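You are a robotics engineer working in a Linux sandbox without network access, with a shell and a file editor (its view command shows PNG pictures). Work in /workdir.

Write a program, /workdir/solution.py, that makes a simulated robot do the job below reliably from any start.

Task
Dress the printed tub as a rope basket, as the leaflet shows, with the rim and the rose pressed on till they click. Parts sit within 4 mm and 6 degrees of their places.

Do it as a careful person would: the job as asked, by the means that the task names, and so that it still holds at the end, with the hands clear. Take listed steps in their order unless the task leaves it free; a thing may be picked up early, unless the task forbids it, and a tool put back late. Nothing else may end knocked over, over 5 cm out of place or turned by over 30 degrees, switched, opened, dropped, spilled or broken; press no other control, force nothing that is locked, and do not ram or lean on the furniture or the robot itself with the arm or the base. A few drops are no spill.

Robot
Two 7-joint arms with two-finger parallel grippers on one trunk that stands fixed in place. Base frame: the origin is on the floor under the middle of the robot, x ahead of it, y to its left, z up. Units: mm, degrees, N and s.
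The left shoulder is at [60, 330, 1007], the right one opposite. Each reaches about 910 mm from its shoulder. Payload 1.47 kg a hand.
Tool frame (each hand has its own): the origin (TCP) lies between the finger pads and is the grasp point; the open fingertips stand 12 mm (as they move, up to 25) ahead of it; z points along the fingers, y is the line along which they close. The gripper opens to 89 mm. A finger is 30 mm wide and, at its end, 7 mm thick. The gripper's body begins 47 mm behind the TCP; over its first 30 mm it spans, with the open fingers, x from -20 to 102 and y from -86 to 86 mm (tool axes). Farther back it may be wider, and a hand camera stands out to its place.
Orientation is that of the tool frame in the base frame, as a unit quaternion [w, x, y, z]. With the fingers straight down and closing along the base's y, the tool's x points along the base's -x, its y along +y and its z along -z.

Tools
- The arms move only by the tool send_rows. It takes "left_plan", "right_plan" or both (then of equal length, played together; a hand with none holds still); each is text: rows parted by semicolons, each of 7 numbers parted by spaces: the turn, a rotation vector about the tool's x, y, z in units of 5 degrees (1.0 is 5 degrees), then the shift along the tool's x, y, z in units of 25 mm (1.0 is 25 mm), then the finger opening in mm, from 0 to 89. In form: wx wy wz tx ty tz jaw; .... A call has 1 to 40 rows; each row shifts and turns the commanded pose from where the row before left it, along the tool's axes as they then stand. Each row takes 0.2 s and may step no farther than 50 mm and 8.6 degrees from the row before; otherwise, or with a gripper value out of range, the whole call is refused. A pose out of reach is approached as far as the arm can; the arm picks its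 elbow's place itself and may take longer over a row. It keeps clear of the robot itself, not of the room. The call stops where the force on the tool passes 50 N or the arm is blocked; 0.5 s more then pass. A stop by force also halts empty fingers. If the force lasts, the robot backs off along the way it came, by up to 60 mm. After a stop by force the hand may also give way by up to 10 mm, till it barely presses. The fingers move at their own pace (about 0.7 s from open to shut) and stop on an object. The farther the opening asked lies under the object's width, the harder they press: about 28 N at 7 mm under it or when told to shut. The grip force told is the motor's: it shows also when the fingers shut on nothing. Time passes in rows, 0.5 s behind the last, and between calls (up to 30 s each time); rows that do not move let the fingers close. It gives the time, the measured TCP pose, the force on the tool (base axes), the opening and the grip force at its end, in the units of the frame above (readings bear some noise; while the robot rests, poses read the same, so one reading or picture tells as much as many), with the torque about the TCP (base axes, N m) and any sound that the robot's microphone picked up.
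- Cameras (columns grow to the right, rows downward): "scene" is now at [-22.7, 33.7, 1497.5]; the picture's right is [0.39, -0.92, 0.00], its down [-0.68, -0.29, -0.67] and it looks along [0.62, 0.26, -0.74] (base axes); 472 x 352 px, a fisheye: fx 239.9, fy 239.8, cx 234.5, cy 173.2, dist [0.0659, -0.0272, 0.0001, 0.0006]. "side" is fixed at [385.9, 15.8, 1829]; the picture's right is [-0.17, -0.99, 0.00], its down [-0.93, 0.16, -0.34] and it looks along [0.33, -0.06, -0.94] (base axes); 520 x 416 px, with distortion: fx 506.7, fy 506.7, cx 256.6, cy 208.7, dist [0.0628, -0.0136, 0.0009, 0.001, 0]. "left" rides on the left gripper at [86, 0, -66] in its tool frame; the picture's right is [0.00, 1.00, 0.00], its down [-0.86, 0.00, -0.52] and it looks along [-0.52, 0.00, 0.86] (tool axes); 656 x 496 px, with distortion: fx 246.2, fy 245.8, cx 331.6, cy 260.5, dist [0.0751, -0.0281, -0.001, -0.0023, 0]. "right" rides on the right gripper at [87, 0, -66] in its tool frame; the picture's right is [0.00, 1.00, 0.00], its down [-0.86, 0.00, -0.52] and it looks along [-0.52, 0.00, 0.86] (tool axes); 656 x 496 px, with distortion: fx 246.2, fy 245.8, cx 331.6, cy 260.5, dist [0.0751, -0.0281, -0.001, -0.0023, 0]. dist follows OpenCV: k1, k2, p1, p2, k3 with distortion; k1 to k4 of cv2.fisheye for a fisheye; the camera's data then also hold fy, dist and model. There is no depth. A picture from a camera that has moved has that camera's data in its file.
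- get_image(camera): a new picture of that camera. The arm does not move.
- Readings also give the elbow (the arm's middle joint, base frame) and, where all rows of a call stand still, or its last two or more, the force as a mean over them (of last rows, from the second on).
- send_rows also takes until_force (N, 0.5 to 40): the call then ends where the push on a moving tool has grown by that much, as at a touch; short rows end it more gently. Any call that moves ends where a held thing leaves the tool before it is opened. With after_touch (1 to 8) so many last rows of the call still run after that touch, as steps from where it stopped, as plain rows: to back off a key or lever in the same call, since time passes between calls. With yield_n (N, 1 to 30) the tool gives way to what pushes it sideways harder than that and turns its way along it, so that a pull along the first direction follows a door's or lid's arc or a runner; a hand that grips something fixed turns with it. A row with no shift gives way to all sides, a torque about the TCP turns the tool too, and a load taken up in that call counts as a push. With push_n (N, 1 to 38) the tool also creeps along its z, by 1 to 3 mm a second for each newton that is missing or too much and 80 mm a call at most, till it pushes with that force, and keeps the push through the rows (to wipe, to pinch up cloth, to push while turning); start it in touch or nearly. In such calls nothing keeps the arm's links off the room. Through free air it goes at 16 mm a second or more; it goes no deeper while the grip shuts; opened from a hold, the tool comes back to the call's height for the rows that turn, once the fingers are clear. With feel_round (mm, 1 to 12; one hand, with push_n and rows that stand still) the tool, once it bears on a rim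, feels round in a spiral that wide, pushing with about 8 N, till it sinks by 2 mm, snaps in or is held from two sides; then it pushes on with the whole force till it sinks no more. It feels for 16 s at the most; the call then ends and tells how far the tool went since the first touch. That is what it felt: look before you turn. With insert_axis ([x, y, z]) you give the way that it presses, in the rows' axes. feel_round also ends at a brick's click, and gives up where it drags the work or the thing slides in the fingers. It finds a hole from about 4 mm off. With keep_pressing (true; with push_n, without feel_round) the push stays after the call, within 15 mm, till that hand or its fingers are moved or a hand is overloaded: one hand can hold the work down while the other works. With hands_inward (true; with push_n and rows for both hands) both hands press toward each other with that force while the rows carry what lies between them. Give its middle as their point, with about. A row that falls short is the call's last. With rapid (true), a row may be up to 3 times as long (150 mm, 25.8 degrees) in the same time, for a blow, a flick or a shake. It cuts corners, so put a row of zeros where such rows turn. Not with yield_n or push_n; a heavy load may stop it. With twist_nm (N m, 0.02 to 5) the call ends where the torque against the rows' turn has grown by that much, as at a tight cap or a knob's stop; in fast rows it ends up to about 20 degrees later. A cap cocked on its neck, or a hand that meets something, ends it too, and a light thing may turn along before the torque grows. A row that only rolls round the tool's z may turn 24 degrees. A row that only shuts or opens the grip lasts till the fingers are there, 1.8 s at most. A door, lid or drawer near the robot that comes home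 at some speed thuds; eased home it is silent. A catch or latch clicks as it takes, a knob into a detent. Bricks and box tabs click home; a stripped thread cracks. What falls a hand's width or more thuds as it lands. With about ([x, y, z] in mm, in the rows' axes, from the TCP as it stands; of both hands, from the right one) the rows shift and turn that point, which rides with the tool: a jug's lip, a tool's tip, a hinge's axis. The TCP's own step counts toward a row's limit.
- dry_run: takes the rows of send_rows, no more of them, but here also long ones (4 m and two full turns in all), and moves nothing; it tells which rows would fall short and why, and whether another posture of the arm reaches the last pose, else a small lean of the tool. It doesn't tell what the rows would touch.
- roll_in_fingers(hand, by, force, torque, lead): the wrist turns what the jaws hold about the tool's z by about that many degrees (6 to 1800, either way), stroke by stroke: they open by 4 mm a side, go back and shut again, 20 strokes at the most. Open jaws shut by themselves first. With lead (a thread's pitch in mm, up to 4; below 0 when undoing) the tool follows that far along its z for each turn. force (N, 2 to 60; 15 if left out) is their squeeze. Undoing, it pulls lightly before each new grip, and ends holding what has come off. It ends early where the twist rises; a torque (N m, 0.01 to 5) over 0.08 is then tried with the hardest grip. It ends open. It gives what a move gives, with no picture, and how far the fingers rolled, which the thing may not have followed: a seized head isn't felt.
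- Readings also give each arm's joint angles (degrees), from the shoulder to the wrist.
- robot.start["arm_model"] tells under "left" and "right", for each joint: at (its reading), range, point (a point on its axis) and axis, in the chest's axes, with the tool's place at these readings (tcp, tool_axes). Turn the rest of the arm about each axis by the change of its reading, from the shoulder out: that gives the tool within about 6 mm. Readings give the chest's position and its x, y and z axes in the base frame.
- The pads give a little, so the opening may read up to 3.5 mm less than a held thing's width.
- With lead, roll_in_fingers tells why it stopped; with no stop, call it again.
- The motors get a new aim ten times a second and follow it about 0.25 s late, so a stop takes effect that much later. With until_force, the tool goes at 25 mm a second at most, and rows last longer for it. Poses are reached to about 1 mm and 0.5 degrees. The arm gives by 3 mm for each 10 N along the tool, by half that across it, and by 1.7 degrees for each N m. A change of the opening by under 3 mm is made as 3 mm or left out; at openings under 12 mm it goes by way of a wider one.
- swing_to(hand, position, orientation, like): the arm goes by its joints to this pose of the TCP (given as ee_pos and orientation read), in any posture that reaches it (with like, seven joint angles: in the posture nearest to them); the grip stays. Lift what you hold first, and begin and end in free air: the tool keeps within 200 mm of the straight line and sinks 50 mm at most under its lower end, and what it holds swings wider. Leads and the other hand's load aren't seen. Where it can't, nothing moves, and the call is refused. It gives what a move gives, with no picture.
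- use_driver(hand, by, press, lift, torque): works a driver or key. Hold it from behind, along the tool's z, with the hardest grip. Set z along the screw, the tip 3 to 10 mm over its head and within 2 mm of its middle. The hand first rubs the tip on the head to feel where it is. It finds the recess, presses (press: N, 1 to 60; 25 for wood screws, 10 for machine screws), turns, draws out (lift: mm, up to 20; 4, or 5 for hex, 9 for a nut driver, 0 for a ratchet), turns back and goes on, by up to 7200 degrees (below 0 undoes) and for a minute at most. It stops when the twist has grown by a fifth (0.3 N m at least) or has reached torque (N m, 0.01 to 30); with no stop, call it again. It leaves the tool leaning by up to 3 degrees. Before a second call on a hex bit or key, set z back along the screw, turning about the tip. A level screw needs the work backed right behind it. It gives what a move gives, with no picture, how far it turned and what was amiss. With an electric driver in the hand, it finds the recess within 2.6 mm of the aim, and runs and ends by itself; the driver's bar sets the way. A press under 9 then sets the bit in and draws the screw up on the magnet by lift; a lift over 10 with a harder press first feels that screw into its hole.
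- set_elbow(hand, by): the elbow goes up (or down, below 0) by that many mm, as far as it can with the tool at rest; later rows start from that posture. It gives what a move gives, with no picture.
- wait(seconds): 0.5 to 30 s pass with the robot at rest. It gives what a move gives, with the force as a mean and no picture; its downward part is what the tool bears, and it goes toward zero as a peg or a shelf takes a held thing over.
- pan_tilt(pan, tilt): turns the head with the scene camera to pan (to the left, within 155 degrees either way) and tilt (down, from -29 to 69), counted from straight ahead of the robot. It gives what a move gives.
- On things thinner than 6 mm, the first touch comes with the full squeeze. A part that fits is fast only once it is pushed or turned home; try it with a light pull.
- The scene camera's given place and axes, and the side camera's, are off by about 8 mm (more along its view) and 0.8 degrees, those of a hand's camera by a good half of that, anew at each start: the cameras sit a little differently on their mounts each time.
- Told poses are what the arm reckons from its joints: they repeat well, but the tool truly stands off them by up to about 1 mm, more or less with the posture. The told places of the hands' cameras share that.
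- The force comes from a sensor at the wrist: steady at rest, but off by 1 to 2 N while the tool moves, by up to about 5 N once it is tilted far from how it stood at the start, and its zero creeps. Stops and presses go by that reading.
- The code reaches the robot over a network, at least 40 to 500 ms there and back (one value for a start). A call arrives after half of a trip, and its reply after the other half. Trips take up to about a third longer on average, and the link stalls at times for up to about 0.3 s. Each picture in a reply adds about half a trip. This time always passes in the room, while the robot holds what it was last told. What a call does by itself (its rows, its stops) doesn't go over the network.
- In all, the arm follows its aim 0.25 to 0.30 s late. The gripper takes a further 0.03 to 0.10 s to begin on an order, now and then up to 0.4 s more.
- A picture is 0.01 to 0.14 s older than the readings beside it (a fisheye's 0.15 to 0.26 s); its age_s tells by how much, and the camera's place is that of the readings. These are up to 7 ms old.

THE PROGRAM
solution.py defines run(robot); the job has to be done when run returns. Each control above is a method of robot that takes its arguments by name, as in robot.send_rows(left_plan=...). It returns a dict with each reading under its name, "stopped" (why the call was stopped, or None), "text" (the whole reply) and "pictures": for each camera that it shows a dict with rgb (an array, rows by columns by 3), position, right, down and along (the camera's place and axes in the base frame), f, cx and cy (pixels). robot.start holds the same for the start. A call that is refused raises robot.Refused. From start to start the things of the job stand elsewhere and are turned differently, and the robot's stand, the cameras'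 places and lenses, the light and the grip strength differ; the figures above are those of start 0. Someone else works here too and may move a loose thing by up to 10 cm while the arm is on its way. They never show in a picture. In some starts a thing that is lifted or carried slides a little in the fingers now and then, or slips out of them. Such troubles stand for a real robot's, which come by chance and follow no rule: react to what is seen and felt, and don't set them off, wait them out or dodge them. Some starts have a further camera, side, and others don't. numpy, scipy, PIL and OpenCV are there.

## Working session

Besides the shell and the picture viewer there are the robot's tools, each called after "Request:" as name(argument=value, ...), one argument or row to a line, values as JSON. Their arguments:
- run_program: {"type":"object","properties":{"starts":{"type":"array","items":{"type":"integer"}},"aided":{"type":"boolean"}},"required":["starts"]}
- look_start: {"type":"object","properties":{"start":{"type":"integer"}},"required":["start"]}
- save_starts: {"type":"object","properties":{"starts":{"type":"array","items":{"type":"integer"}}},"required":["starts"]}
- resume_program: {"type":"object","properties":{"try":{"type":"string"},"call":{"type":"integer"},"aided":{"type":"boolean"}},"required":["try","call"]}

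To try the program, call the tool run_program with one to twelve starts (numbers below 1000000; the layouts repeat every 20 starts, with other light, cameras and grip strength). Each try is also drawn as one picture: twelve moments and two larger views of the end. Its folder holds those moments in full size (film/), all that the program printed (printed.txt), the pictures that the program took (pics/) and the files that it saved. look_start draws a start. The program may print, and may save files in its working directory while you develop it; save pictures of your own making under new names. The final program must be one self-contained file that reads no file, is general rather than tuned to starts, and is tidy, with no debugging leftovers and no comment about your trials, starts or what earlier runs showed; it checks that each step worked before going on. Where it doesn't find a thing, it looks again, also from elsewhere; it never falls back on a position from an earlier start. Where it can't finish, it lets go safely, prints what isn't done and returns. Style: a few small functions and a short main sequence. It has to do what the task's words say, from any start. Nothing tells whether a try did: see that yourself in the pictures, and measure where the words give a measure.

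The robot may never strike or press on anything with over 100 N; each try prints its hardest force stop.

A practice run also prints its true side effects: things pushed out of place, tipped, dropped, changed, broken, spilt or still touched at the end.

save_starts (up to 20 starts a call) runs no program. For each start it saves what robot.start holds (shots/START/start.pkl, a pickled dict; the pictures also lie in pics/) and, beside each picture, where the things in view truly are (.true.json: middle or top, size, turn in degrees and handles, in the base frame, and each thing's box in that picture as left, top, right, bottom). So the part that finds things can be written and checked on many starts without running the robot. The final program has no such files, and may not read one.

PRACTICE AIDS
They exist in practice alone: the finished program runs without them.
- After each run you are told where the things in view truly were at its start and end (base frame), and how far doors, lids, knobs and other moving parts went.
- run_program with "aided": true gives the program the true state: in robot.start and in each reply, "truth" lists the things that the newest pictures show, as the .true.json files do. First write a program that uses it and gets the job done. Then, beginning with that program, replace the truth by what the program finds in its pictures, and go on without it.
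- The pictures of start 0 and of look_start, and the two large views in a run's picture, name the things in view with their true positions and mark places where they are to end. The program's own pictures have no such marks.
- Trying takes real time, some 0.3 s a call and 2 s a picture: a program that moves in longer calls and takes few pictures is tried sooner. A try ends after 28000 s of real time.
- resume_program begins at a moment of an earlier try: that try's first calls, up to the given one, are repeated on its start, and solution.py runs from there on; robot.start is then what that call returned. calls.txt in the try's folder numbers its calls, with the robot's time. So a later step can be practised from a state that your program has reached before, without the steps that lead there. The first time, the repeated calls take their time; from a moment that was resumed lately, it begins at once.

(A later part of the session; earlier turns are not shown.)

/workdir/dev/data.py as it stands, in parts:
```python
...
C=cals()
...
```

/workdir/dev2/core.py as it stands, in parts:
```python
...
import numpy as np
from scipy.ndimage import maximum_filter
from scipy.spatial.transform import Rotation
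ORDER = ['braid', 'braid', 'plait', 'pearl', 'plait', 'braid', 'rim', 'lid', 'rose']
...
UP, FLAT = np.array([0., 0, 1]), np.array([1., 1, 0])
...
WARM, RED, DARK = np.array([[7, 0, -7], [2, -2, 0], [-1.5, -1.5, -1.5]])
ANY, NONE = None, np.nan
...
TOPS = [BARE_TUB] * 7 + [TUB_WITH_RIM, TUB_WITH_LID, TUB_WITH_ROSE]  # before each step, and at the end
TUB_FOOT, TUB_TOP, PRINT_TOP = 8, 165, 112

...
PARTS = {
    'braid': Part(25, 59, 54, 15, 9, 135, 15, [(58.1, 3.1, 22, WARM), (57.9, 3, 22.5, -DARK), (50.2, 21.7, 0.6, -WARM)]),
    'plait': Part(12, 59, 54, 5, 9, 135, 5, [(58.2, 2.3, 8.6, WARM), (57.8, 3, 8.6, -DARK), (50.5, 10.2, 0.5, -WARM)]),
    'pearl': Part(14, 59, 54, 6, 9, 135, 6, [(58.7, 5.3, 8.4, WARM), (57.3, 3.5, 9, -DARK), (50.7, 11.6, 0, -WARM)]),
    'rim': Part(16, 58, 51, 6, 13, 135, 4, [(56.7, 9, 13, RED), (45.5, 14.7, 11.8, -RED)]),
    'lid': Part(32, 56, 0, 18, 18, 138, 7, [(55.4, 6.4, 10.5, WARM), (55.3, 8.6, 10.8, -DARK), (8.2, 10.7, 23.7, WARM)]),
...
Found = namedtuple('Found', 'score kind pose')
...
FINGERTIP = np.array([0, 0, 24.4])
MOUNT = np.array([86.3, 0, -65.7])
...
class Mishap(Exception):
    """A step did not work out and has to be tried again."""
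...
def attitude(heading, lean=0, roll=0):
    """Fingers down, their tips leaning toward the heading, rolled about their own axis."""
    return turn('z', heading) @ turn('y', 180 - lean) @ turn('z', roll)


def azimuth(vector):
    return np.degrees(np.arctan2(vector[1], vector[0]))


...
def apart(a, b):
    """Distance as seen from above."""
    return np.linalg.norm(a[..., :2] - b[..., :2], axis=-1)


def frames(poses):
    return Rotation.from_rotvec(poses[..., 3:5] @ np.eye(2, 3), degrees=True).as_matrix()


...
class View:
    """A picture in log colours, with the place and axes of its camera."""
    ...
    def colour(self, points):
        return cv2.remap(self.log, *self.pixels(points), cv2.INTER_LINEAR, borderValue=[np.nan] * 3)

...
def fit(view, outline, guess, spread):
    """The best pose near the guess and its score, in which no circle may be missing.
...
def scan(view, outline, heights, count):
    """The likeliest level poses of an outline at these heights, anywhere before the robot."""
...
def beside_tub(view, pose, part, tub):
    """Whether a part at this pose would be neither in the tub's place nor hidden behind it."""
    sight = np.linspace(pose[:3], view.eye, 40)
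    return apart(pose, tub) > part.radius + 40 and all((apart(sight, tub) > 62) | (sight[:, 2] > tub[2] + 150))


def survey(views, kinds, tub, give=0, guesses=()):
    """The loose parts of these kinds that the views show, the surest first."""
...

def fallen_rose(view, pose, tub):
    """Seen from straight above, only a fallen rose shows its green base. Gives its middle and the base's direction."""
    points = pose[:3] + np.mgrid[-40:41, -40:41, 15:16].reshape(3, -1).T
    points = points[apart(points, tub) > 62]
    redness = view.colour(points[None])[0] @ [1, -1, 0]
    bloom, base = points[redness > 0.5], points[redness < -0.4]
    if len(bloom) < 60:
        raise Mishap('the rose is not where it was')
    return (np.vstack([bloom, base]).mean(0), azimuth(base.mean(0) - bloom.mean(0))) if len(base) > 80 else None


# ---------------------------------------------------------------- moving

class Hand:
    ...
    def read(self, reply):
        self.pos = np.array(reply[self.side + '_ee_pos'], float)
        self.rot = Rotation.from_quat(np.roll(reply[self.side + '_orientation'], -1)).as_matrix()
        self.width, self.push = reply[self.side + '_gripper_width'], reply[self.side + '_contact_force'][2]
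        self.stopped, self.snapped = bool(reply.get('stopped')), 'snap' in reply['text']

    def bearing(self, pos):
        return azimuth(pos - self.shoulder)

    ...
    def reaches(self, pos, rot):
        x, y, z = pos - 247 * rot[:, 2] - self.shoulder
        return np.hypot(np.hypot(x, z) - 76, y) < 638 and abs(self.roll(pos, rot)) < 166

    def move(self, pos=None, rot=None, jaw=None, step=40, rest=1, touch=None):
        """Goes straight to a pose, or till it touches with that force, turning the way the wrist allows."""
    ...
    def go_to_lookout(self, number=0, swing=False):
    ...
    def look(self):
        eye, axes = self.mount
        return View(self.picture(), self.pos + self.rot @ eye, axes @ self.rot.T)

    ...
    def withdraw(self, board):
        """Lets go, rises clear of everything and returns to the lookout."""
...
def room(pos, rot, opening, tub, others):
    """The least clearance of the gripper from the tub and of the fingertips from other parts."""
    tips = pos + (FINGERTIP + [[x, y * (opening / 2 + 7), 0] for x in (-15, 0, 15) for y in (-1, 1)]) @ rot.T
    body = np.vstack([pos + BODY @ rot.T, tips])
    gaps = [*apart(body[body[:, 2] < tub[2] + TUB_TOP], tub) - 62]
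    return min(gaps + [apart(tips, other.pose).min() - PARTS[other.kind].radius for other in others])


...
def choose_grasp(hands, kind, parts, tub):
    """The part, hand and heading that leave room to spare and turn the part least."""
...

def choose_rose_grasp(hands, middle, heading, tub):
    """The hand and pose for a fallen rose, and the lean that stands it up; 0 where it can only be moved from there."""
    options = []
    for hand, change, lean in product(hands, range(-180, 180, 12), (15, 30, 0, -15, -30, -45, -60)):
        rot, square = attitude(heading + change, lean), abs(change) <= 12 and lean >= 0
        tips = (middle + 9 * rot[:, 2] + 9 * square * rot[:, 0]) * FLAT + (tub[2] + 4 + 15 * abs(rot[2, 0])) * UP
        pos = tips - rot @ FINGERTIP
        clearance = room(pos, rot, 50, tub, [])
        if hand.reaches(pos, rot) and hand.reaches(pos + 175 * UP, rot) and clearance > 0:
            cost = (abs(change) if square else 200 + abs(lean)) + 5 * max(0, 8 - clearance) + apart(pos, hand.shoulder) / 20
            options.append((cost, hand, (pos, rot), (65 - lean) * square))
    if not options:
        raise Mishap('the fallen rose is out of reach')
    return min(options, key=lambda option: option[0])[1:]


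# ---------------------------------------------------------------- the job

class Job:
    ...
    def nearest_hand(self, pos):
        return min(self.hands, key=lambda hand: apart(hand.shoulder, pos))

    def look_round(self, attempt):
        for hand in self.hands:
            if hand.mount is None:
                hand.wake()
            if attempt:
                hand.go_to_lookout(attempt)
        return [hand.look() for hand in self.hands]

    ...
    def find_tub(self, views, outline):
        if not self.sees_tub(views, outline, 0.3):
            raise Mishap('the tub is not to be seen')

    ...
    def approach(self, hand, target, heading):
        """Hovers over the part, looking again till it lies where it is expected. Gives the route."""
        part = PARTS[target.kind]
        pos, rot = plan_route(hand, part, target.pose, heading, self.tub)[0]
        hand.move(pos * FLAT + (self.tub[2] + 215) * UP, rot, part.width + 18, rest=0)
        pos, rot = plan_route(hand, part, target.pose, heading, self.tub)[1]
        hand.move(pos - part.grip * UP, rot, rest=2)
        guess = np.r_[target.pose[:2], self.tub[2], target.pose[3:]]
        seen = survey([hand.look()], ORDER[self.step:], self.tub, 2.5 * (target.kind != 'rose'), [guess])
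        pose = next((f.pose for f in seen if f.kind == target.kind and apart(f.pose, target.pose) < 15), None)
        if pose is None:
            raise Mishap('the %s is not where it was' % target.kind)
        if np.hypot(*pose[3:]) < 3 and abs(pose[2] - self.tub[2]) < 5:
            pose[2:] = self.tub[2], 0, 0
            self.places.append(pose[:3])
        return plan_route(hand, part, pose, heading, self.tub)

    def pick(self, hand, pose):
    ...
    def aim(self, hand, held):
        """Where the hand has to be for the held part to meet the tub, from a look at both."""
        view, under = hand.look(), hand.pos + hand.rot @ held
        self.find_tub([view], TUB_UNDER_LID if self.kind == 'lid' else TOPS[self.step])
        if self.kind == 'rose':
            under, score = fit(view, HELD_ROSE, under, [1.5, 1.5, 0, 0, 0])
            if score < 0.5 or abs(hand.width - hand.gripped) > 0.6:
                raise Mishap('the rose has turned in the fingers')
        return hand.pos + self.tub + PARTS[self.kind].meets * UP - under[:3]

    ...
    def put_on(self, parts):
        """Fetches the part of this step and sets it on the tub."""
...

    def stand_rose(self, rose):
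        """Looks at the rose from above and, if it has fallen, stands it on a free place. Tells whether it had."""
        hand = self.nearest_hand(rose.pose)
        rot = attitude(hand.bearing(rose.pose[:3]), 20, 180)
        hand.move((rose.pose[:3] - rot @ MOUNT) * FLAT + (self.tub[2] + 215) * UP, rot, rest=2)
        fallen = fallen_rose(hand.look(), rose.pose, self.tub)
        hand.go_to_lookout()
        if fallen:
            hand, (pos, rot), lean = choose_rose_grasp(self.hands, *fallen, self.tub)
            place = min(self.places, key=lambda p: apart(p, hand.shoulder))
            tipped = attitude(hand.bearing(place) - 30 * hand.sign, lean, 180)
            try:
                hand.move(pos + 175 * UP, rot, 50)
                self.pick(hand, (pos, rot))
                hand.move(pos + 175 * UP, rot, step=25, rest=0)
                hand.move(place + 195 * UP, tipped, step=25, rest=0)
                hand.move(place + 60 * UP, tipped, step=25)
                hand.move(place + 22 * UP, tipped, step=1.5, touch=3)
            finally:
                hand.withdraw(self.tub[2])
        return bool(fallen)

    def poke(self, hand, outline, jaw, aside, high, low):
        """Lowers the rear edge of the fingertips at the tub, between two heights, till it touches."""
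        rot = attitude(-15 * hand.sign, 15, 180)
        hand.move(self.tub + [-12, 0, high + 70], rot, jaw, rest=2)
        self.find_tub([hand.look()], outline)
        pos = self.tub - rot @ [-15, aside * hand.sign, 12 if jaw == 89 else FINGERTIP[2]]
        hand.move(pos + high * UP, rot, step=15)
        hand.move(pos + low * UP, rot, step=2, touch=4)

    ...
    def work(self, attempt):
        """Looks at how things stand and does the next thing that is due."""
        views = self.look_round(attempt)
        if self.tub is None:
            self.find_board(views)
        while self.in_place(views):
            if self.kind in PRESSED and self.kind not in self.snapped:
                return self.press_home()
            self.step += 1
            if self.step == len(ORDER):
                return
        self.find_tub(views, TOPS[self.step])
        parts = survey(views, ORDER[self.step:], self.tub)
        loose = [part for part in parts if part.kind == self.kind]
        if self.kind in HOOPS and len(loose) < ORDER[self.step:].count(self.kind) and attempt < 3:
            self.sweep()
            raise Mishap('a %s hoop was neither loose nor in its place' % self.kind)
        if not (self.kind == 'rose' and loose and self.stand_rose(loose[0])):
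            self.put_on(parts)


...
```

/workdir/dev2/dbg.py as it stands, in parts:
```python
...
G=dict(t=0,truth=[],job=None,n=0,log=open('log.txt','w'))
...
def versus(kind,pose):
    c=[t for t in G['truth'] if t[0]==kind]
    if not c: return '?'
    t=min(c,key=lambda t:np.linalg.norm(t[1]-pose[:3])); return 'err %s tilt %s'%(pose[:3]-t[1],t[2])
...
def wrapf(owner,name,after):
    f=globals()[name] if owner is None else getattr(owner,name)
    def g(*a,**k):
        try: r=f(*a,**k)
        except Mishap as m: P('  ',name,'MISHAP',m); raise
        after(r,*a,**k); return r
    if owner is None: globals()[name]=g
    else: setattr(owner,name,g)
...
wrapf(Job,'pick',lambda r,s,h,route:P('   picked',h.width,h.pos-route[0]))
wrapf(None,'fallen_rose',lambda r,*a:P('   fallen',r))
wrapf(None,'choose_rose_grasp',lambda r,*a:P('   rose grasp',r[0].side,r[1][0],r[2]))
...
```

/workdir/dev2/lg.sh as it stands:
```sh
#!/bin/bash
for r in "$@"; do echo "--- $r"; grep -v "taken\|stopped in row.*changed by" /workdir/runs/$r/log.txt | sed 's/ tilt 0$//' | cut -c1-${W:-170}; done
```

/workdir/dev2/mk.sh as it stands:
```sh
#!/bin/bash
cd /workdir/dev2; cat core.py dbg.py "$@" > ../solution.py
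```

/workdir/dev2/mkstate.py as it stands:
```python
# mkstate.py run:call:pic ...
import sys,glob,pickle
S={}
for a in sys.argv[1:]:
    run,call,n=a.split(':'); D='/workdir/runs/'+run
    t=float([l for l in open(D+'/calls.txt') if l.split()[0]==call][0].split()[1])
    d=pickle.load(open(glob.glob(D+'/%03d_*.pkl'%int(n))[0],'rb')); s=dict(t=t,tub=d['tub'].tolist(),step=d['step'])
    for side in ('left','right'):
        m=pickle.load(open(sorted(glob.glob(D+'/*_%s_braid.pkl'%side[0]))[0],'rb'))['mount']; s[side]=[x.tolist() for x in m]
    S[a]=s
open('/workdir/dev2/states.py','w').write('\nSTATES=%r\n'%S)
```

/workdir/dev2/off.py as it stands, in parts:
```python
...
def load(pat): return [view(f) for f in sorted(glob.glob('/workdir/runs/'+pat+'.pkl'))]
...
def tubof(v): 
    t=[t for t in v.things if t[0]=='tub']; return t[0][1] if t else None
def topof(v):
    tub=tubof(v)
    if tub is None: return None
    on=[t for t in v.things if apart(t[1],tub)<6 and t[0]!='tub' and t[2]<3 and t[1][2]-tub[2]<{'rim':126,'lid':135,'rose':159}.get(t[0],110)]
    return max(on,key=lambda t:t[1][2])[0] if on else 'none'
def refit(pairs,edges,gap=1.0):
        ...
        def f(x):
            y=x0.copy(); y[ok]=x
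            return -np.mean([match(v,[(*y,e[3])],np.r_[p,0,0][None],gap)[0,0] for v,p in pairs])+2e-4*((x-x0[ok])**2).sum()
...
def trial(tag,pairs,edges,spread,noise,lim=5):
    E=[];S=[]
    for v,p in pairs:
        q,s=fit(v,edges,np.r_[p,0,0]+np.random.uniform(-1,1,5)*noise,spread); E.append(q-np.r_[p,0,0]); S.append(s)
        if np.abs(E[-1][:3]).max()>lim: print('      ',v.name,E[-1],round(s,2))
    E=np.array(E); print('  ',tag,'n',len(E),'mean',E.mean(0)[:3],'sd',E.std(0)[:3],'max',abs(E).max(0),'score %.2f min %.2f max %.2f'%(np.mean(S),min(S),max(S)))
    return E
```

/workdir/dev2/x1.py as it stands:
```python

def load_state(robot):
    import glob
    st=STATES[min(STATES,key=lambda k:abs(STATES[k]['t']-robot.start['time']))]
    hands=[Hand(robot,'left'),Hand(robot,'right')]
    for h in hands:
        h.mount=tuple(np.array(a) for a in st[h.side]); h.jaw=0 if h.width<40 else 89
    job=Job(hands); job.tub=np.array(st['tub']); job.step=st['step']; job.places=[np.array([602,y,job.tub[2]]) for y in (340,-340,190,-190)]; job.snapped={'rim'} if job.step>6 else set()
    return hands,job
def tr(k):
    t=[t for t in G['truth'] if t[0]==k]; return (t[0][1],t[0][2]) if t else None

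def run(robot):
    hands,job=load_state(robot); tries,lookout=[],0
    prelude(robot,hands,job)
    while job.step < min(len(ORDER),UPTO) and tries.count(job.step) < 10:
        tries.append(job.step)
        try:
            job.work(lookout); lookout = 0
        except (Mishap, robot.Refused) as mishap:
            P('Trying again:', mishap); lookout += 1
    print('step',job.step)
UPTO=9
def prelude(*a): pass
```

View /workdir/v/a.png

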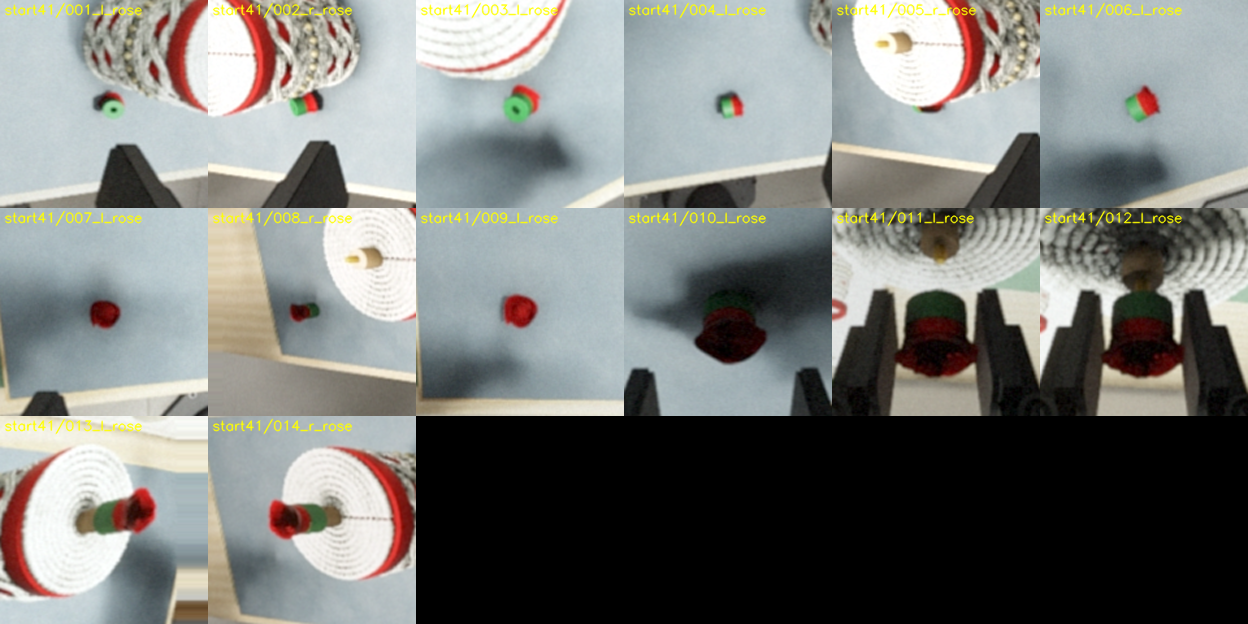

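```bash
cd /workdir/dev2 && cat > t18.py <<'E'
from off import *
V=[v for pat in ('03[1-3]_start*/*_rose','03[1-3]_start*/*_lid','023_start5/*_rose','0[23][048]_start*/*_rose','03[4-9]_start*/*_rose') for v in load(pat) if v.p[2]>1000]
V=[v for v in V if topof(v)=='lid' and '032_start33' not in v.name]
GREEN=-RED; YEL=np.array([1.5,1.5,-3])
M={'cur':PARTS['rose'].outline,'yel14':[(14,10,18,YEL)],'yel12':[(12,8,18,YEL)],'red10':[(10,10,18,RED)],'green':[(9,12,16,GREEN)]}
R={m:[] for m in M}
seen=set()
for v in V:
    if v.name in seen: continue
    seen.add(v.name)
    tub=tubof(v); t=[t for t in v.things if t[0]=='rose']
    if not t or apart(t[0][1],tub)<30: continue
    t=t[0]; vis=beside_tub(v,t[1],PARTS['rose'],tub)
    if t[2]<20 and hash(v.name)%3: continue
    for m,o in M.items():
        F=[fit(v,o,g,[5,5,0,0,0]) for g in scan(v,o,[tub[2]],6)]
        F=[f for f in F if beside_tub(v,f[0],PARTS['rose'],tub)]
        tr=max([f[1] for f in F if apart(f[0],t[1])<25],default=0); fa=max([f for f in F if apart(f[0],t[1])>=25],key=lambda f:f[1],default=(np.zeros(5),0))
        R[m].append((t[2],vis,tr,fa[1],*fa[0][:2]))
np.set_printoptions(precision=2)
for m in M:
    A=np.array(R[m]); up=(A[:,0]<20)&(A[:,1]>0); fl=(A[:,0]>=20)&(A[:,1]>0)
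    print(m,'upright',np.sort(A[up,2])[[0,1,-1]],'\n  fallen',np.sort(A[fl,2]),'\n  false',[(round(a[3],2),int(a[4]),int(a[5])) for a in A[np.argsort(-A[:,3])[:6]].tolist()])
E
time python t18.py
```

```text
cur upright [0.52 0.52 0.67] 
  fallen [0.   0.   0.   0.   0.   0.   0.   0.   0.   0.   0.25 0.26 0.28 0.29 0.29 0.29 0.29 0.3  0.3  0.3  0.3  0.31 0.31 0.31 0.31 0.32 0.32 0.32 0.32 0.32 0.32 0.33 0.45 0.46 0.46 0.47 0.47
 0.53 0.55 0.56 0.56 0.57 0.57] 
  false [(0.29, 838, 444), (0.28, 837, 440), (0.28, 817, 579), (0.28, 838, 444), (0.27, 845, 436), (0.27, 844, 438)]
yel14 upright [0.4  0.4  0.53] 
  fallen [0.26 0.26 0.29 0.29 0.31 0.32 0.32 0.32 0.32 0.32 0.33 0.33 0.33 0.33 0.34 0.34 0.35 0.35 0.35 0.35 0.35 0.35 0.36 0.36 0.36 0.36 0.37 0.37 0.37 0.37 0.37 0.37 0.39 0.39 0.4  0.4  0.4
 0.4  0.41 0.41 0.41 0.41 0.42] 
  false [(0.34, 609, -448), (0.34, 609, -449), (0.32, 605, -458), (0.3, 604, -458), (0.29, 603, -444), (0.29, 636, -445)]
yel12 upright [0.47 0.47 0.64] 
  fallen [0.25 0.26 0.27 0.28 0.28 0.28 0.3  0.3  0.33 0.33 0.34 0.34 0.35 0.36 0.36 0.36 0.36 0.36 0.37 0.38 0.38 0.38 0.39 0.39 0.39 0.4  0.4  0.4  0.41 0.41 0.41 0.41 0.42 0.43 0.43 0.44 0.45
 0.46 0.47 0.5  0.5  0.5  0.51] 
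  false [(0.35, 609, -449), (0.35, 609, -450), (0.33, 606, -459), (0.32, 603, -445), (0.32, 605, -460), (0.25, 637, -447)]
red10 upright [0.51 0.51 0.59] 
  fallen [0.   0.   0.   0.   0.   0.   0.24 0.25 0.25 0.25 0.31 0.32 0.32 0.33 0.35 0.35 0.35 0.36 0.37 0.41 0.42 0.43 0.43 0.43 0.49 0.5  0.51 0.51 0.51 0.52 0.52 0.53 0.53 0.54 0.57 0.59 0.6
 0.6  0.6  0.61 0.61 0.64 0.64] 
  false [(0.3, 841, 441), (0.29, 807, 465), (0.29, 843, 442), (0.29, 810, 466), (0.28, 811, 466), (0.28, 808, 465)]
green upright [0.   0.   0.19] 
  fallen [0.   0.   0.28 0.28 0.28 0.28 0.29 0.29 0.3  0.3  0.3  0.31 0.31 0.31 0.31 0.31 0.31 0.32 0.32 0.34 0.34 0.34 0.35 0.35 0.35 0.36 0.36 0.37 0.37 0.37 0.39 0.39 0.4  0.4  0.4  0.4  0.4
 0.41 0.41 0.42 0.42 0.42 0.42] 
  false [(0.3, 815, 488), (0.3, 816, 487), (0.3, 816, 486), (0.3, 817, 488), (0.3, 820, 485), (0.3, 820, 484)]
real	2m5.328s
user	2m5.747s
sys	0m1.655s
```

```bash
cd /workdir/dev2 && cat > t19.py <<'E'
from off import *
def contrast(self, inner, outer, hue):
    a,b=self.colour(inner),self.colour(outer); change=a-b
    if isinstance(hue,float): amount=hue*(abs(a[...,0]-a[...,1])-abs(b[...,0]-b[...,1]))
    else: amount = 3 * np.linalg.norm(change, axis=-1) if hue is ANY else change @ hue
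    return np.nan_to_num(amount / (1 + abs(amount)))
View.contrast=contrast
if __name__=='__main__':
  A=[v for v in load('03[1-4]_start*/*_rose') if '032_start33' not in v.name]
  rose=lambda v:[t for t in v.things if t[0]=='rose'][0]
  A=[v for v in A if any(t[0]=='rose' for t in v.things)]
  close=[(v,rose(v)[1]) for v in A if v.p[2]<850 and rose(v)[2]<5 and v.width>40]
  print(len(close))
  trial('cur',close,PARTS['rose'].outline,[5,5,0,0,0],[4,4,0,0,0])
  for h in (2.,3.):
    o=refit(close,[(12.,1,22,h)])
    trial('vivid',close,o,[5,5,0,0,0],[4,4,0,0,0])
E
python t19.py
python - <<'E'
s=open('/workdir/dev2/t18.py').read().replace('from off import *','from t19 import *')
a=s.index("M={"); b=s.index("R={")
s=s[:a]+"M={'v12':[(12,1,22,2.)],'v13':[(13,6,20,2.)],'v13b':[(13,6,20,3.)],'v14':[(14,10,16,3.)]}\n"+s[b:]
open('/workdir/dev2/t18b.py','w').write(s)
E
python t18b.py
```

```text
31
   cur n 31 mean [-0.6 -0.3  0. ] sd [0.9 0.5 0. ] max [3.  1.4 0.  0.  0. ] score 0.63 min 0.57 max 0.71
     [12.2  0.6 21.2] 0.35 -> 0.36
   vivid n 31 mean [-0.2 -0.1  0. ] sd [1.  0.5 0. ] max [2.9 1.5 0.  0.  0. ] score 0.46 min 0.37 max 0.57
     [12.2  0.5 21.2] 0.41 -> 0.43
   vivid n 31 mean [-0.1 -0.   0. ] sd [1.  0.5 0. ] max [2.8 1.5 0.  0.  0. ] score 0.53 min 0.44 max 0.65
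v12 upright [0.23 0.31 0.67] 
  fallen [0.   0.   0.   0.   0.   0.   0.24 0.24 0.26 0.28 0.28 0.28 0.28 0.28 0.28 0.29 0.29 0.3  0.3  0.33 0.33 0.35 0.37 0.37 0.37 0.37 0.38 0.38 0.44 0.44 0.44 0.46 0.46 0.46 0.47 0.47 0.47
 0.47 0.47 0.48 0.48 0.49 0.49] 
  false [(0.33, 825, 483), (0.33, 816, 553), (0.33, 815, 553), (0.32, 827, 484), (0.32, 825, 483), (0.32, 825, 483)]
v13 upright [0.24 0.32 0.66] 
  fallen [0.   0.   0.   0.   0.26 0.26 0.28 0.28 0.28 0.29 0.3  0.34 0.34 0.34 0.35 0.35 0.35 0.36 0.36 0.37 0.37 0.37 0.38 0.38 0.4  0.4  0.41 0.41 0.41 0.42 0.42 0.42 0.42 0.43 0.43 0.43 0.43
 0.44 0.45 0.45 0.46 0.47 0.48] 
  false [(0.34, 781, 562), (0.34, 781, 562), (0.3, 827, 484), (0.3, 824, 482), (0.3, 825, 482), (0.29, 825, 482)]
v13b upright [0.29 0.41 0.74] 
  fallen [0.   0.   0.   0.   0.33 0.34 0.34 0.35 0.36 0.36 0.36 0.36 0.4  0.42 0.42 0.42 0.43 0.44 0.44 0.44 0.45 0.45 0.45 0.46 0.49 0.49 0.49 0.5  0.5  0.51 0.51 0.51 0.52 0.52 0.52 0.52 0.52
 0.53 0.54 0.54 0.55 0.56 0.57] 
  false [(0.42, 781, 562), (0.42, 780, 562), (0.37, 824, 483), (0.36, 827, 484), (0.36, 825, 482), (0.35, 825, 482)]
v14 upright [0.34 0.54 0.77] 
  fallen [0.   0.26 0.27 0.28 0.29 0.32 0.35 0.36 0.36 0.37 0.4  0.4  0.4  0.42 0.42 0.43 0.43 0.44 0.45 0.45 0.45 0.45 0.45 0.46 0.46 0.47 0.47 0.49 0.49 0.49 0.49 0.49 0.49 0.49 0.49 0.49 0.52
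 0.52 0.52 0.52 0.52 0.52 0.53] 
  false [(0.36, 789, 581), (0.35, 789, 582), (0.33, 840, 446), (0.32, 842, 447), (0.31, 833, 447), (0.31, 840, 446)]
```

```bash
cd /workdir/dev2 && python - <<'E'
s=open('core.py').read()
def rep(a,b,n=1):
    global s
    assert s.count(a)==n,(a,s.count(a))
    s=s.replace(a,b)
a=s.index('def fallen_rose'); b=s.index('# ---------------------------------------------------------------- moving')
s=s[:a]+'''def find_rose(views, tub):
    """The loose rose: the red and green spot nearest the tub, on the board or on the lid.

    Gives the place under its middle and the heading of its green base, or None if that is hidden."""
    spots = []
    for view, level in product(views, (0, LID_TOP)):
        points = np.moveaxis(np.mgrid[400:850, -500:500, 15:16], 0, -1)[:, :, 0] + (tub[2] + level) * UP
        redness = view.colour(points) @ [1, -1, 0]
        red, green = redness > 0.5, redness < -0.4
        count, labels, stats, _ = cv2.connectedComponentsWithStats(binary_closing(red | green, iterations=2).astype(np.uint8))
        for spot in (labels == n for n in range(1, count) if stats[n, 4] > 350 and 18 < min(stats[n, 2:4]) <= max(stats[n, 2:4]) < 65):
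            place, bloom, base = points[spot].mean(0) - 15 * UP, points[spot & red], points[spot & green]
            if len(bloom) > 60 and (apart(place, tub) < 50 if level else beside_tub(view, place, PARTS['rose'], tub)):
                spots.append((place, azimuth(base.mean(0) - bloom.mean(0)) if len(base) > 80 else None))
    if not spots:
        raise Mishap('the rose is not to be seen')
    return min(spots, key=lambda spot: apart(spot[0], tub))


'''+s[b:]
rep('import maximum_filter','import binary_closing, maximum_filter')
rep('TUB_FOOT, TUB_TOP, PRINT_TOP = 8, 165, 112','TUB_FOOT, PRINT_TOP, LID_TOP, TUB_TOP = 8, 112, 142, 165')
open('core.py','w').write(s)
E
cat > t20.py <<'E'
from off import *
V=[v for pat in ('03[1-3]_start*/*_rose','03[1-3]_start*/*_lid','023_start5/*_rose','0[23][048]_start*/*_rose','03[4-9]_start*/*_rose','0[4-9]?_start*/*_rose') for v in load(pat) if v.p[2]>950 and v.width>80]
V=list({v.name:v for v in V if topof(v)=='lid' and '032_start33' not in v.name}.values())
import collections; C=collections.Counter(); E=collections.defaultdict(list)
for v in V:
    tub=tubof(v); t=[t for t in v.things if t[0]=='rose']
    if not t: continue
    t=t[0]; k=('look' if v.p[2]>1000 else 'top','up' if t[2]<20 else 'fallen')
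    t0=time.time()
    try: p,h=find_rose([v],tub)
    except Mishap: print(v.name,k,'MISS',t[1],'visible' if beside_tub(v,t[1],PARTS['rose'],tub) else 'hidden'); C[k,'miss']+=1; continue
    if apart(p,t[1])>25: print(v.name,k,'FALSE',p,t[1]); C[k,'false']+=1; continue
    E[k].append(p-t[1]); C[k,'ok']+=1
    if k[0]=='top' and (h is None)!=(k[1]=='up'): print(v.name,k,'WRONG',h)
print(C,time.time()-t0)
for k in E: print(k,np.mean(E[k],0),np.abs(E[k]).max(0))
E
python t20.py
```

```text
032_start22/066_r_rose ('look', 'up') MISS [586. -18. 749.] visible
033_start41/047_l_rose ('look', 'fallen') MISS [632.  20. 750.] visible
033_start41/050_l_rose ('look', 'fallen') MISS [632.  20. 750.] visible
033_start41/053_l_rose ('look', 'fallen') MISS [632.  20. 750.] visible
033_start41/059_l_rose ('look', 'fallen') MISS [632.  20. 750.] visible
033_start41/062_l_rose ('look', 'fallen') MISS [632.  20. 750.] visible
033_start41/065_l_rose ('look', 'fallen') MISS [632.  20. 750.] visible
023_start5/064_r_rose ('look', 'fallen') MISS [581.  -14.  749.5] visible
023_start5/072_r_rose ('look', 'fallen') MISS [581.  -14.  749.5] visible
034_start41/001_l_rose ('look', 'fallen') MISS [632.  20. 750.] visible
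034_start41/005_r_rose ('look', 'fallen') MISS [609.  160.  749.5] hidden
Counter({(('look', 'up'), 'ok'): 69, (('look', 'fallen'), 'ok'): 34, (('top', 'up'), 'ok'): 33, (('top', 'fallen'), 'ok'): 11, (('look', 'fallen'), 'miss'): 10, (('look', 'up'), 'miss'): 1}) 0.0889132022857666
('top', 'up') [1.4 0.7 0. ] [4.2 2.3 0. ]
('look', 'up') [1.7 0.1 0. ] [ 5.3 10.2  0. ]
('look', 'fallen') [ 1.6  0.8 -0.8] [ 7.7 13.6  1. ]
('top', 'fallen') [ 0.5 -0.7 -1. ] [1.5 1.9 1. ]
```

```bash
cd /workdir/dev2 && cat > t21.py <<'E'
from off import *
ims=[]
for n in ('032_start22/066_r_rose','033_start41/047_l_rose','033_start41/050_l_rose','033_start41/053_l_rose','023_start5/064_r_rose','034_start41/001_l_rose'):
    v=load(n)[0]; t=[t for t in v.things if t[0]=='rose'][0]
    P=np.moveaxis(np.mgrid[-45:45,-45:45,15:16],0,-1)[:,:,0]+t[1]
    c=v.colour(P); r=c@[1,-1,0]
    im=np.clip(np.exp(c)-8,0,255).astype(np.uint8); m=np.zeros_like(im); m[r>.5]=(255,0,0); m[r<-.4]=(0,255,0); m[(r<-.25)&(r>=-.4)]=(0,110,0)
    print(n,(r>.5).sum(),(r<-.4).sum(),(r<-.25).sum(),np.median(r).round(2))
    ims.append(cv2.resize(np.vstack([im,m]),None,fx=2.4,fy=2.4))
cv2.imwrite('/workdir/v/a.png',np.hstack(ims)[...,::-1])
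E
python t21.py
```

```text
032_start22/066_r_rose 366 0 40 -0.09
033_start41/047_l_rose 16 334 526 -0.08
033_start41/050_l_rose 173 50 488 -0.08
033_start41/053_l_rose 83 52 440 -0.08
023_start5/064_r_rose 342 373 501 -0.04
034_start41/001_l_rose 176 201 582 -0.07
```

View /workdir/v/a.png

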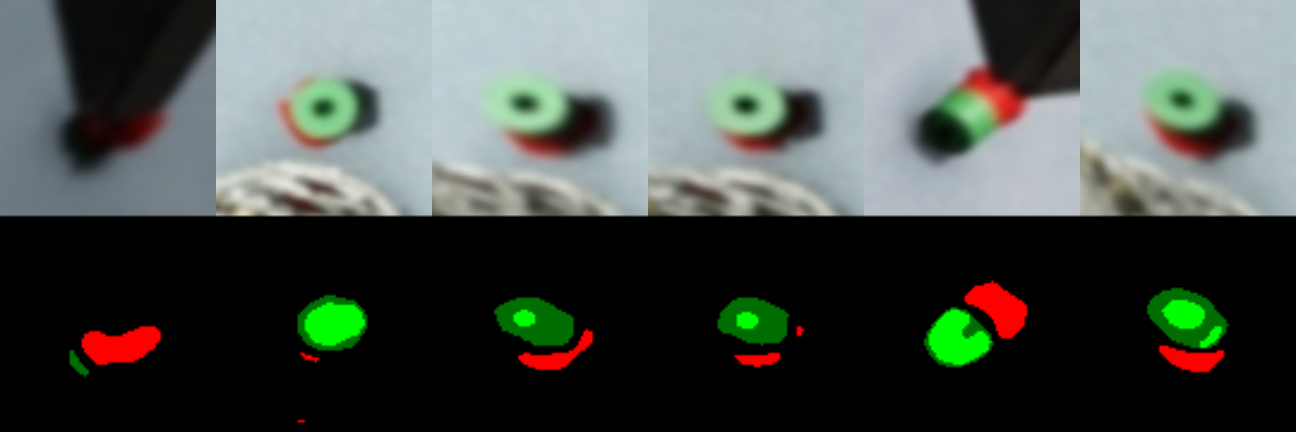

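```bash
cd /workdir/dev2 && python - <<'E'
s=open('core.py').read()
a=s.index('def find_rose'); b=s.index('# ---------------------------------------------------------------- moving')
s=s[:a]+'''def find_rose(views, tub):
    """The loose rose: the red and green spot nearest the tub, on the board or on the lid.

    Gives the place under its middle and the heading of its green base, or None if that is hidden."""
    spots = []
    for view, level in product(views, (0, LID_TOP)):
        points = np.moveaxis(np.mgrid[400:850, -500:500, 15:16], 0, -1)[:, :, 0] + (tub[2] + level) * UP
        redness = view.colour(points) @ [1, -1, 0]
        redness -= np.nanmedian(redness)
        red, green = redness > 0.5, redness < -0.23
        count, labels, stats, _ = cv2.connectedComponentsWithStats(np.uint8(binary_closing(red | green, np.ones((7, 7)))))
        for spot in (labels == n for n in range(1, count) if stats[n, 4] > 350 and max(stats[n, 2:4]) < 65):
            place, bloom, base = points[spot].mean(0) - 15 * UP, points[spot & red], points[spot & green]
            if len(bloom) > 10 and (apart(place, tub) < 50 if level else beside_tub(view, place, PARTS['rose'], tub)):
                spots.append((place, azimuth(base.mean(0) - bloom.mean(0)) if len(base) > 100 else None))
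    if not spots:
        raise Mishap('the rose is not to be seen')
    return min(spots, key=lambda spot: apart(spot[0], tub))


'''+s[b:]
open('core.py','w').write(s)
E
python t20.py
```

```text
030_start5/005_r_rose ('look', 'up') MISS [607. 342. 749.] visible
034_start41/005_r_rose ('look', 'fallen') MISS [609.  160.  749.5] hidden
Counter({(('look', 'up'), 'ok'): 69, (('look', 'fallen'), 'ok'): 43, (('top', 'up'), 'ok'): 33, (('top', 'fallen'), 'ok'): 11, (('look', 'up'), 'miss'): 1, (('look', 'fallen'), 'miss'): 1}) 0.11449980735778809
('top', 'up') [1.4 0.7 0. ] [4.1 2.3 0. ]
('look', 'up') [ 2.6 -0.1  0. ] [ 9.6 10.8  0. ]
('look', 'fallen') [ 2.4 -0.3 -0.8] [5.4 3.2 1. ]
('top', 'fallen') [ 0.3 -0.5 -1. ] [1.2 1.7 1. ]
```

```bash
cd /workdir/dev2 && python - <<'E'
s=open('core.py').read()
def rep(a,b,n=1):
    global s
    assert s.count(a)==n,(a,s.count(a))
    s=s.replace(a,b)
a=s.index('def choose_rose_grasp'); b=s.index('# ---------------------------------------------------------------- the job')
s=s[:a]+'''def choose_rose_grasp(hands, place, heading, tub):
    """The hand and pose for a fallen rose, and the lean that stands it up; 0 where it can only be moved from there."""
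    options, level = [], place[2] - tub[2]
    for hand, change, lean in product(hands, range(-180, 180, 12), (15, 30, 0, -15, -30, -45, -60)):
        rot, square = attitude(heading + change, lean), abs(change) <= 12 and lean >= 0
        pos = place + 9 * (rot[:, 2] + square * rot[:, 0]) * FLAT + (4 + 15 * abs(rot[2, 0])) * UP - rot @ FINGERTIP
        clearance = room(pos, rot, 50, tub - level * UP, [Found(1, 'rose', tub)])  # on the lid, only the peg is in the way
        if hand.reaches(pos, rot) and hand.reaches(clear_above(pos, tub), rot) and clearance > 0:
            cost = (abs(change) if square else 200 + abs(lean)) + 5 * max(0, 8 - clearance) + apart(pos, hand.shoulder) / 20
            options.append((cost, hand, (pos, rot), (65 - lean) * square))
    if not options:
        raise Mishap('the fallen rose is out of reach')
    return min(options, key=lambda option: option[0])[1:]


'''+s[b:]
rep('''def frames(poses):''','''def clear_above(pos, tub):
    """The place over this one where the fingers pass above the tub."""
    return pos * FLAT + (tub[2] + 215) * UP


def frames(poses):''')
rep('hand.move(pos * FLAT + (self.tub[2] + 215) * UP, rot, part.width','hand.move(clear_above(pos, self.tub), rot, part.width')
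a=s.index('    def stand_rose'); b=s.index('    def poke')
s=s[:a]+'''    def stand_rose(self, place, heading):
        """Takes up the fallen rose and tips it toward upright on a place that another part has left."""
        hand, (pos, rot), lean = choose_rose_grasp(self.hands, place, heading, self.tub)
        free = min(self.places, key=lambda p: apart(p, hand.shoulder))
        tipped = attitude(hand.bearing(free) - 30 * hand.sign, lean, 180)
        try:
            hand.move(clear_above(pos, self.tub), rot, 50)
            self.pick(hand, (pos, rot))
            hand.move(clear_above(pos, self.tub), rot, step=25, rest=0)
            hand.move(clear_above(free, self.tub), tipped, step=25, rest=0)
            hand.move(free + 60 * UP, tipped, step=25)
            hand.move(free + 18 * UP, tipped, step=1.5, touch=3)
        finally:
            hand.withdraw(self.tub[2])

    def fetch_rose(self, views):
        """Looks at the rose from straight above, where only a fallen one shows its base, and deals with it."""
        place, _ = find_rose(views, self.tub)
        hand = self.nearest_hand(place)
        rot = attitude(hand.bearing(place), 20, 180)
        hand.move(clear_above(place - rot @ MOUNT, self.tub), rot, rest=2)
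        view = hand.look()
        hand.go_to_lookout()
        place, heading = find_rose([view], self.tub)
        if heading is None and place[2] < self.tub[2] + 1:
            self.put_on([Found(1, 'rose', np.r_[place, 0, 0])])
        else:
            self.stand_rose(place, heading or 0)

'''+s[b:]
rep('''        self.find_tub(views, TOPS[self.step])
        parts = survey''','''        if self.kind == 'rose':
            return self.fetch_rose(views)
        self.find_tub(views, TOPS[self.step])
        parts = survey''')
rep('''        if not (self.kind == 'rose' and loose and self.stand_rose(loose[0])):
            self.put_on(parts)
''','''        self.put_on(parts)
''')
open('core.py','w').write(s)
d=open('dbg.py').read()
d=d.replace("wrapf(None,'fallen_rose',lambda r,*a:P('   fallen',r))","wrapf(None,'find_rose',lambda r,*a:P('   rose #%d'%G['n'],r[0],r[1] and round(r[1]),versus('rose',r[0])))")
open('dbg.py','w').write(d)
E
cat > e3.py <<'E'

# practice: let go of the part of this step at a fraction of the way over the tub
def drop(job,frac,dz=0):
    views=job.look_round(0)
    if job.kind=='rose':
        parts=[Found(1,'rose',np.r_[find_rose(views,job.tub)[0],0,0])]
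    else:
        job.find_tub(views,TOPS[job.step]); parts=survey(views,ORDER[job.step:],job.tub)
    target,hand,heading=choose_grasp(job.hands,job.kind,parts,job.tub)
    route=job.approach(hand,target,heading); job.pick(hand,route[0])
    for p in route[1:4]: hand.move(*p,step=25,rest=0)
    a,b=route[3][0],route[4][0]; u=(b-a)/np.linalg.norm(b-a)
    hand.move(b-frac*u,route[4][1],step=25,rest=0)
    hand.move(jaw=hand.width+8,rest=3)
    hand.withdraw(job.tub[2]); P('DROPPED',job.kind,frac)
def prelude(robot,hands,job):
    for d in DROPS:
        drop(job,d); look=0
        if d is DROPS[-1]: break
        if job.kind!='rose':
            for h in hands: h.look()
            continue
        put=Job.put_on; done=[]
        Job.put_on=lambda s,p:done.append(1)
        for i in range(7):
            try: job.work(look); look=0
            except Mishap as m: P('Trying again:',m); look+=1
            if done or job.step>8: break
        Job.put_on=put; P('STOOD',done)
        if not done: break
        for h in hands: h.go_to_lookout()
E
echo "DROPS=[28,45,20,60]" > e4.py; python mkstate.py 033_start41:205:45 023_start5:217:47 033_start41:185:42; ./mk.sh states.py x1.py e3.py e4.py
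```

```text
(no output)
```

Request:
resume_program(
  try="033_start41",
  call=185,
  aided=true,
)

```text
start 41: the program crashed; ended at 495 s after 12 calls; force stops 0; side effects: none; picture: runs/035_start41/film.png
truly, at the start (base frame, mm): printed tub middle [712.0, 0.0, 816.0], turned -90.0 degrees; braid hoop middle [602.0, 190.0, 761.0], turned -90.0 degrees; braid hoop middle [752.0, -190.0, 761.0], turned -90.0 degrees; plait hoop middle [602.0, 340.0, 755.0], turned -90.0 degrees; pearl hoop middle [752.0, -340.0, 756.0], turned -90.0 degrees; plait hoop middle [602.0, -340.0, 755.0], turned -90.0 degrees; braid hoop middle [752.0, 190.0, 761.0], turned -90.0 degrees; coiled tub lid middle [602.0, -190.0, 765.0], turned -90.0 degrees; satin rim middle [752.0, 340.0, 757.0], turned -90.0 degrees; rose knob middle [587.0, -20.0, 762.0], turned -90.0 degrees; grey work board middle [677.0, 0.0, 744.0], turned -90.0 degrees
truly, at the end (base frame, mm): printed tub middle [714.0, 1.0, 816.0], turned -90.0 degrees; braid hoop middle [715.0, 1.0, 794.0], turned -93.0 degrees; braid hoop middle [716.0, 0.0, 769.0], turned -89.0 degrees; plait hoop middle [713.0, 1.0, 839.0], turned -91.0 degrees; pearl hoop middle [714.0, 0.0, 826.0], turned -88.0 degrees; plait hoop middle [713.0, 1.0, 813.0], turned -90.0 degrees; braid hoop middle [713.0, 1.0, 857.0], turned -91.0 degrees; coiled tub lid middle [714.0, 1.0, 896.0], turned -90.0 degrees; satin rim middle [714.0, 1.0, 879.0], turned -90.0 degrees; rose knob middle [642.0, -47.0, 763.0], turned -175.0 degrees; grey work board middle [677.0, 0.0, 744.0], turned -90.0 degrees; leaflet middle [973.0, -237.0, 873.0], turned -89.0 degrees
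Traceback (most recent call last):
  File "solution.py", line 725, in run
    prelude(robot,hands,job)
    ~~~~~~~^^^^^^^^^^^^^^^^^
  File "solution.py", line 752, in prelude
    drop(job,d); look=0
    ~~~~^^^^^^^
  File "solution.py", line 747, in drop
    hand.move(b-frac*u,route[4][1],step=25,rest=0)
    ~~~~~~~~~^^^^^^^^^^^^^^^^^^^^^^^^^^^^^^^^^^^^^
  File "solution.py", line 297, in move
    raise Mishap('the fingers are empty')
<run_path>.Mishap: the fingers are empty
```

```bash
cd /workdir/dev2 && W=150 ./lg.sh 035_start41 | grep -v "== step\|tub #"
```

```text
--- 035_start41
470    rose #2 [589.8 -20.4 748.6] None err [ 2.8 -0.4 -0.4]
470    grasp [589.8 -20.4] right 0
481    survey #3 rose [586.  -20.7 748.6   0.    0. ] 0.68 err [-1.  -0.7 -0.4]
488    picked 31.2 [-0.3  0.1 -0.2]
495      right [666.3  -4.7 964.1] F 0.3 w 0.0 ['heard: thud', 'stopped in row 5 (right hand): the held thing left the tool; the commanded '] 
```

```bash
cd /workdir/dev2 && python - <<'E'
s=open('e3.py').read()
a=s.index("    for p in route[1:4]"); b=s.index("    hand.withdraw")
s=s[:a]+'''    try:
        for p in route[1:4]: hand.move(*p,step=25,rest=0)
        a,b=route[3][0],route[4][0]; u=(b-a)/np.linalg.norm(b-a)
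        hand.move(b-frac*u,route[4][1],step=25,rest=0)
        hand.move(jaw=hand.width+8,rest=3)
    except Mishap as m: P('slipped by itself')
'''+s[b:]
open('e3.py','w').write(s)
E
echo "DROPS=[28,28,45,20,60]" > e4.py; ./mk.sh states.py x1.py e3.py e4.py
```

```text
(no output)
```

Request:
resume_program(
  try="033_start41",
  call=185,
  aided=true,
)

```text
start 41: the program ran to its end; ended at 1237 s after 308 calls; force stops 0; side effects: none; picture: runs/036_start41/film.png
truly, at the start (base frame, mm): printed tub middle [712.0, 0.0, 816.0], turned -90.0 degrees; braid hoop middle [602.0, 190.0, 761.0], turned -90.0 degrees; braid hoop middle [752.0, -190.0, 761.0], turned -90.0 degrees; plait hoop middle [602.0, 340.0, 755.0], turned -90.0 degrees; pearl hoop middle [752.0, -340.0, 756.0], turned -90.0 degrees; plait hoop middle [602.0, -340.0, 755.0], turned -90.0 degrees; braid hoop middle [752.0, 190.0, 761.0], turned -90.0 degrees; coiled tub lid middle [602.0, -190.0, 765.0], turned -90.0 degrees; satin rim middle [752.0, 340.0, 757.0], turned -90.0 degrees; rose knob middle [587.0, -20.0, 762.0], turned -90.0 degrees; grey work board middle [677.0, 0.0, 744.0], turned -90.0 degrees
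truly, at the end (base frame, mm): printed tub middle [724.0, 1.0, 816.0], turned -92.0 degrees; braid hoop middle [725.0, 1.0, 794.0], turned -95.0 degrees; braid hoop middle [725.0, 0.0, 769.0], turned -91.0 degrees; plait hoop middle [723.0, 1.0, 839.0], turned -93.0 degrees; pearl hoop middle [723.0, 1.0, 826.0], turned -90.0 degrees; plait hoop middle [723.0, 1.0, 813.0], turned -92.0 degrees; braid hoop middle [723.0, 0.0, 857.0], turned -93.0 degrees; coiled tub lid middle [723.0, 0.0, 896.0], turned -93.0 degrees; satin rim middle [724.0, 1.0, 879.0], turned -92.0 degrees; rose knob middle [683.0, -83.0, 762.0], turned 110.0 degrees; grey work board middle [677.0, 0.0, 744.0], turned -90.0 degrees; leaflet middle [973.0, -237.0, 873.0], turned -89.0 degrees; napkin middle [876.0, 562.0, 758.0], its own corners [[880.0, 675.0, 741.0], [917.0, 583.0, 741.0], [835.0, 468.0, 741.0], [790.0, 622.0, 741.0]], 33% lying open
step 8
```

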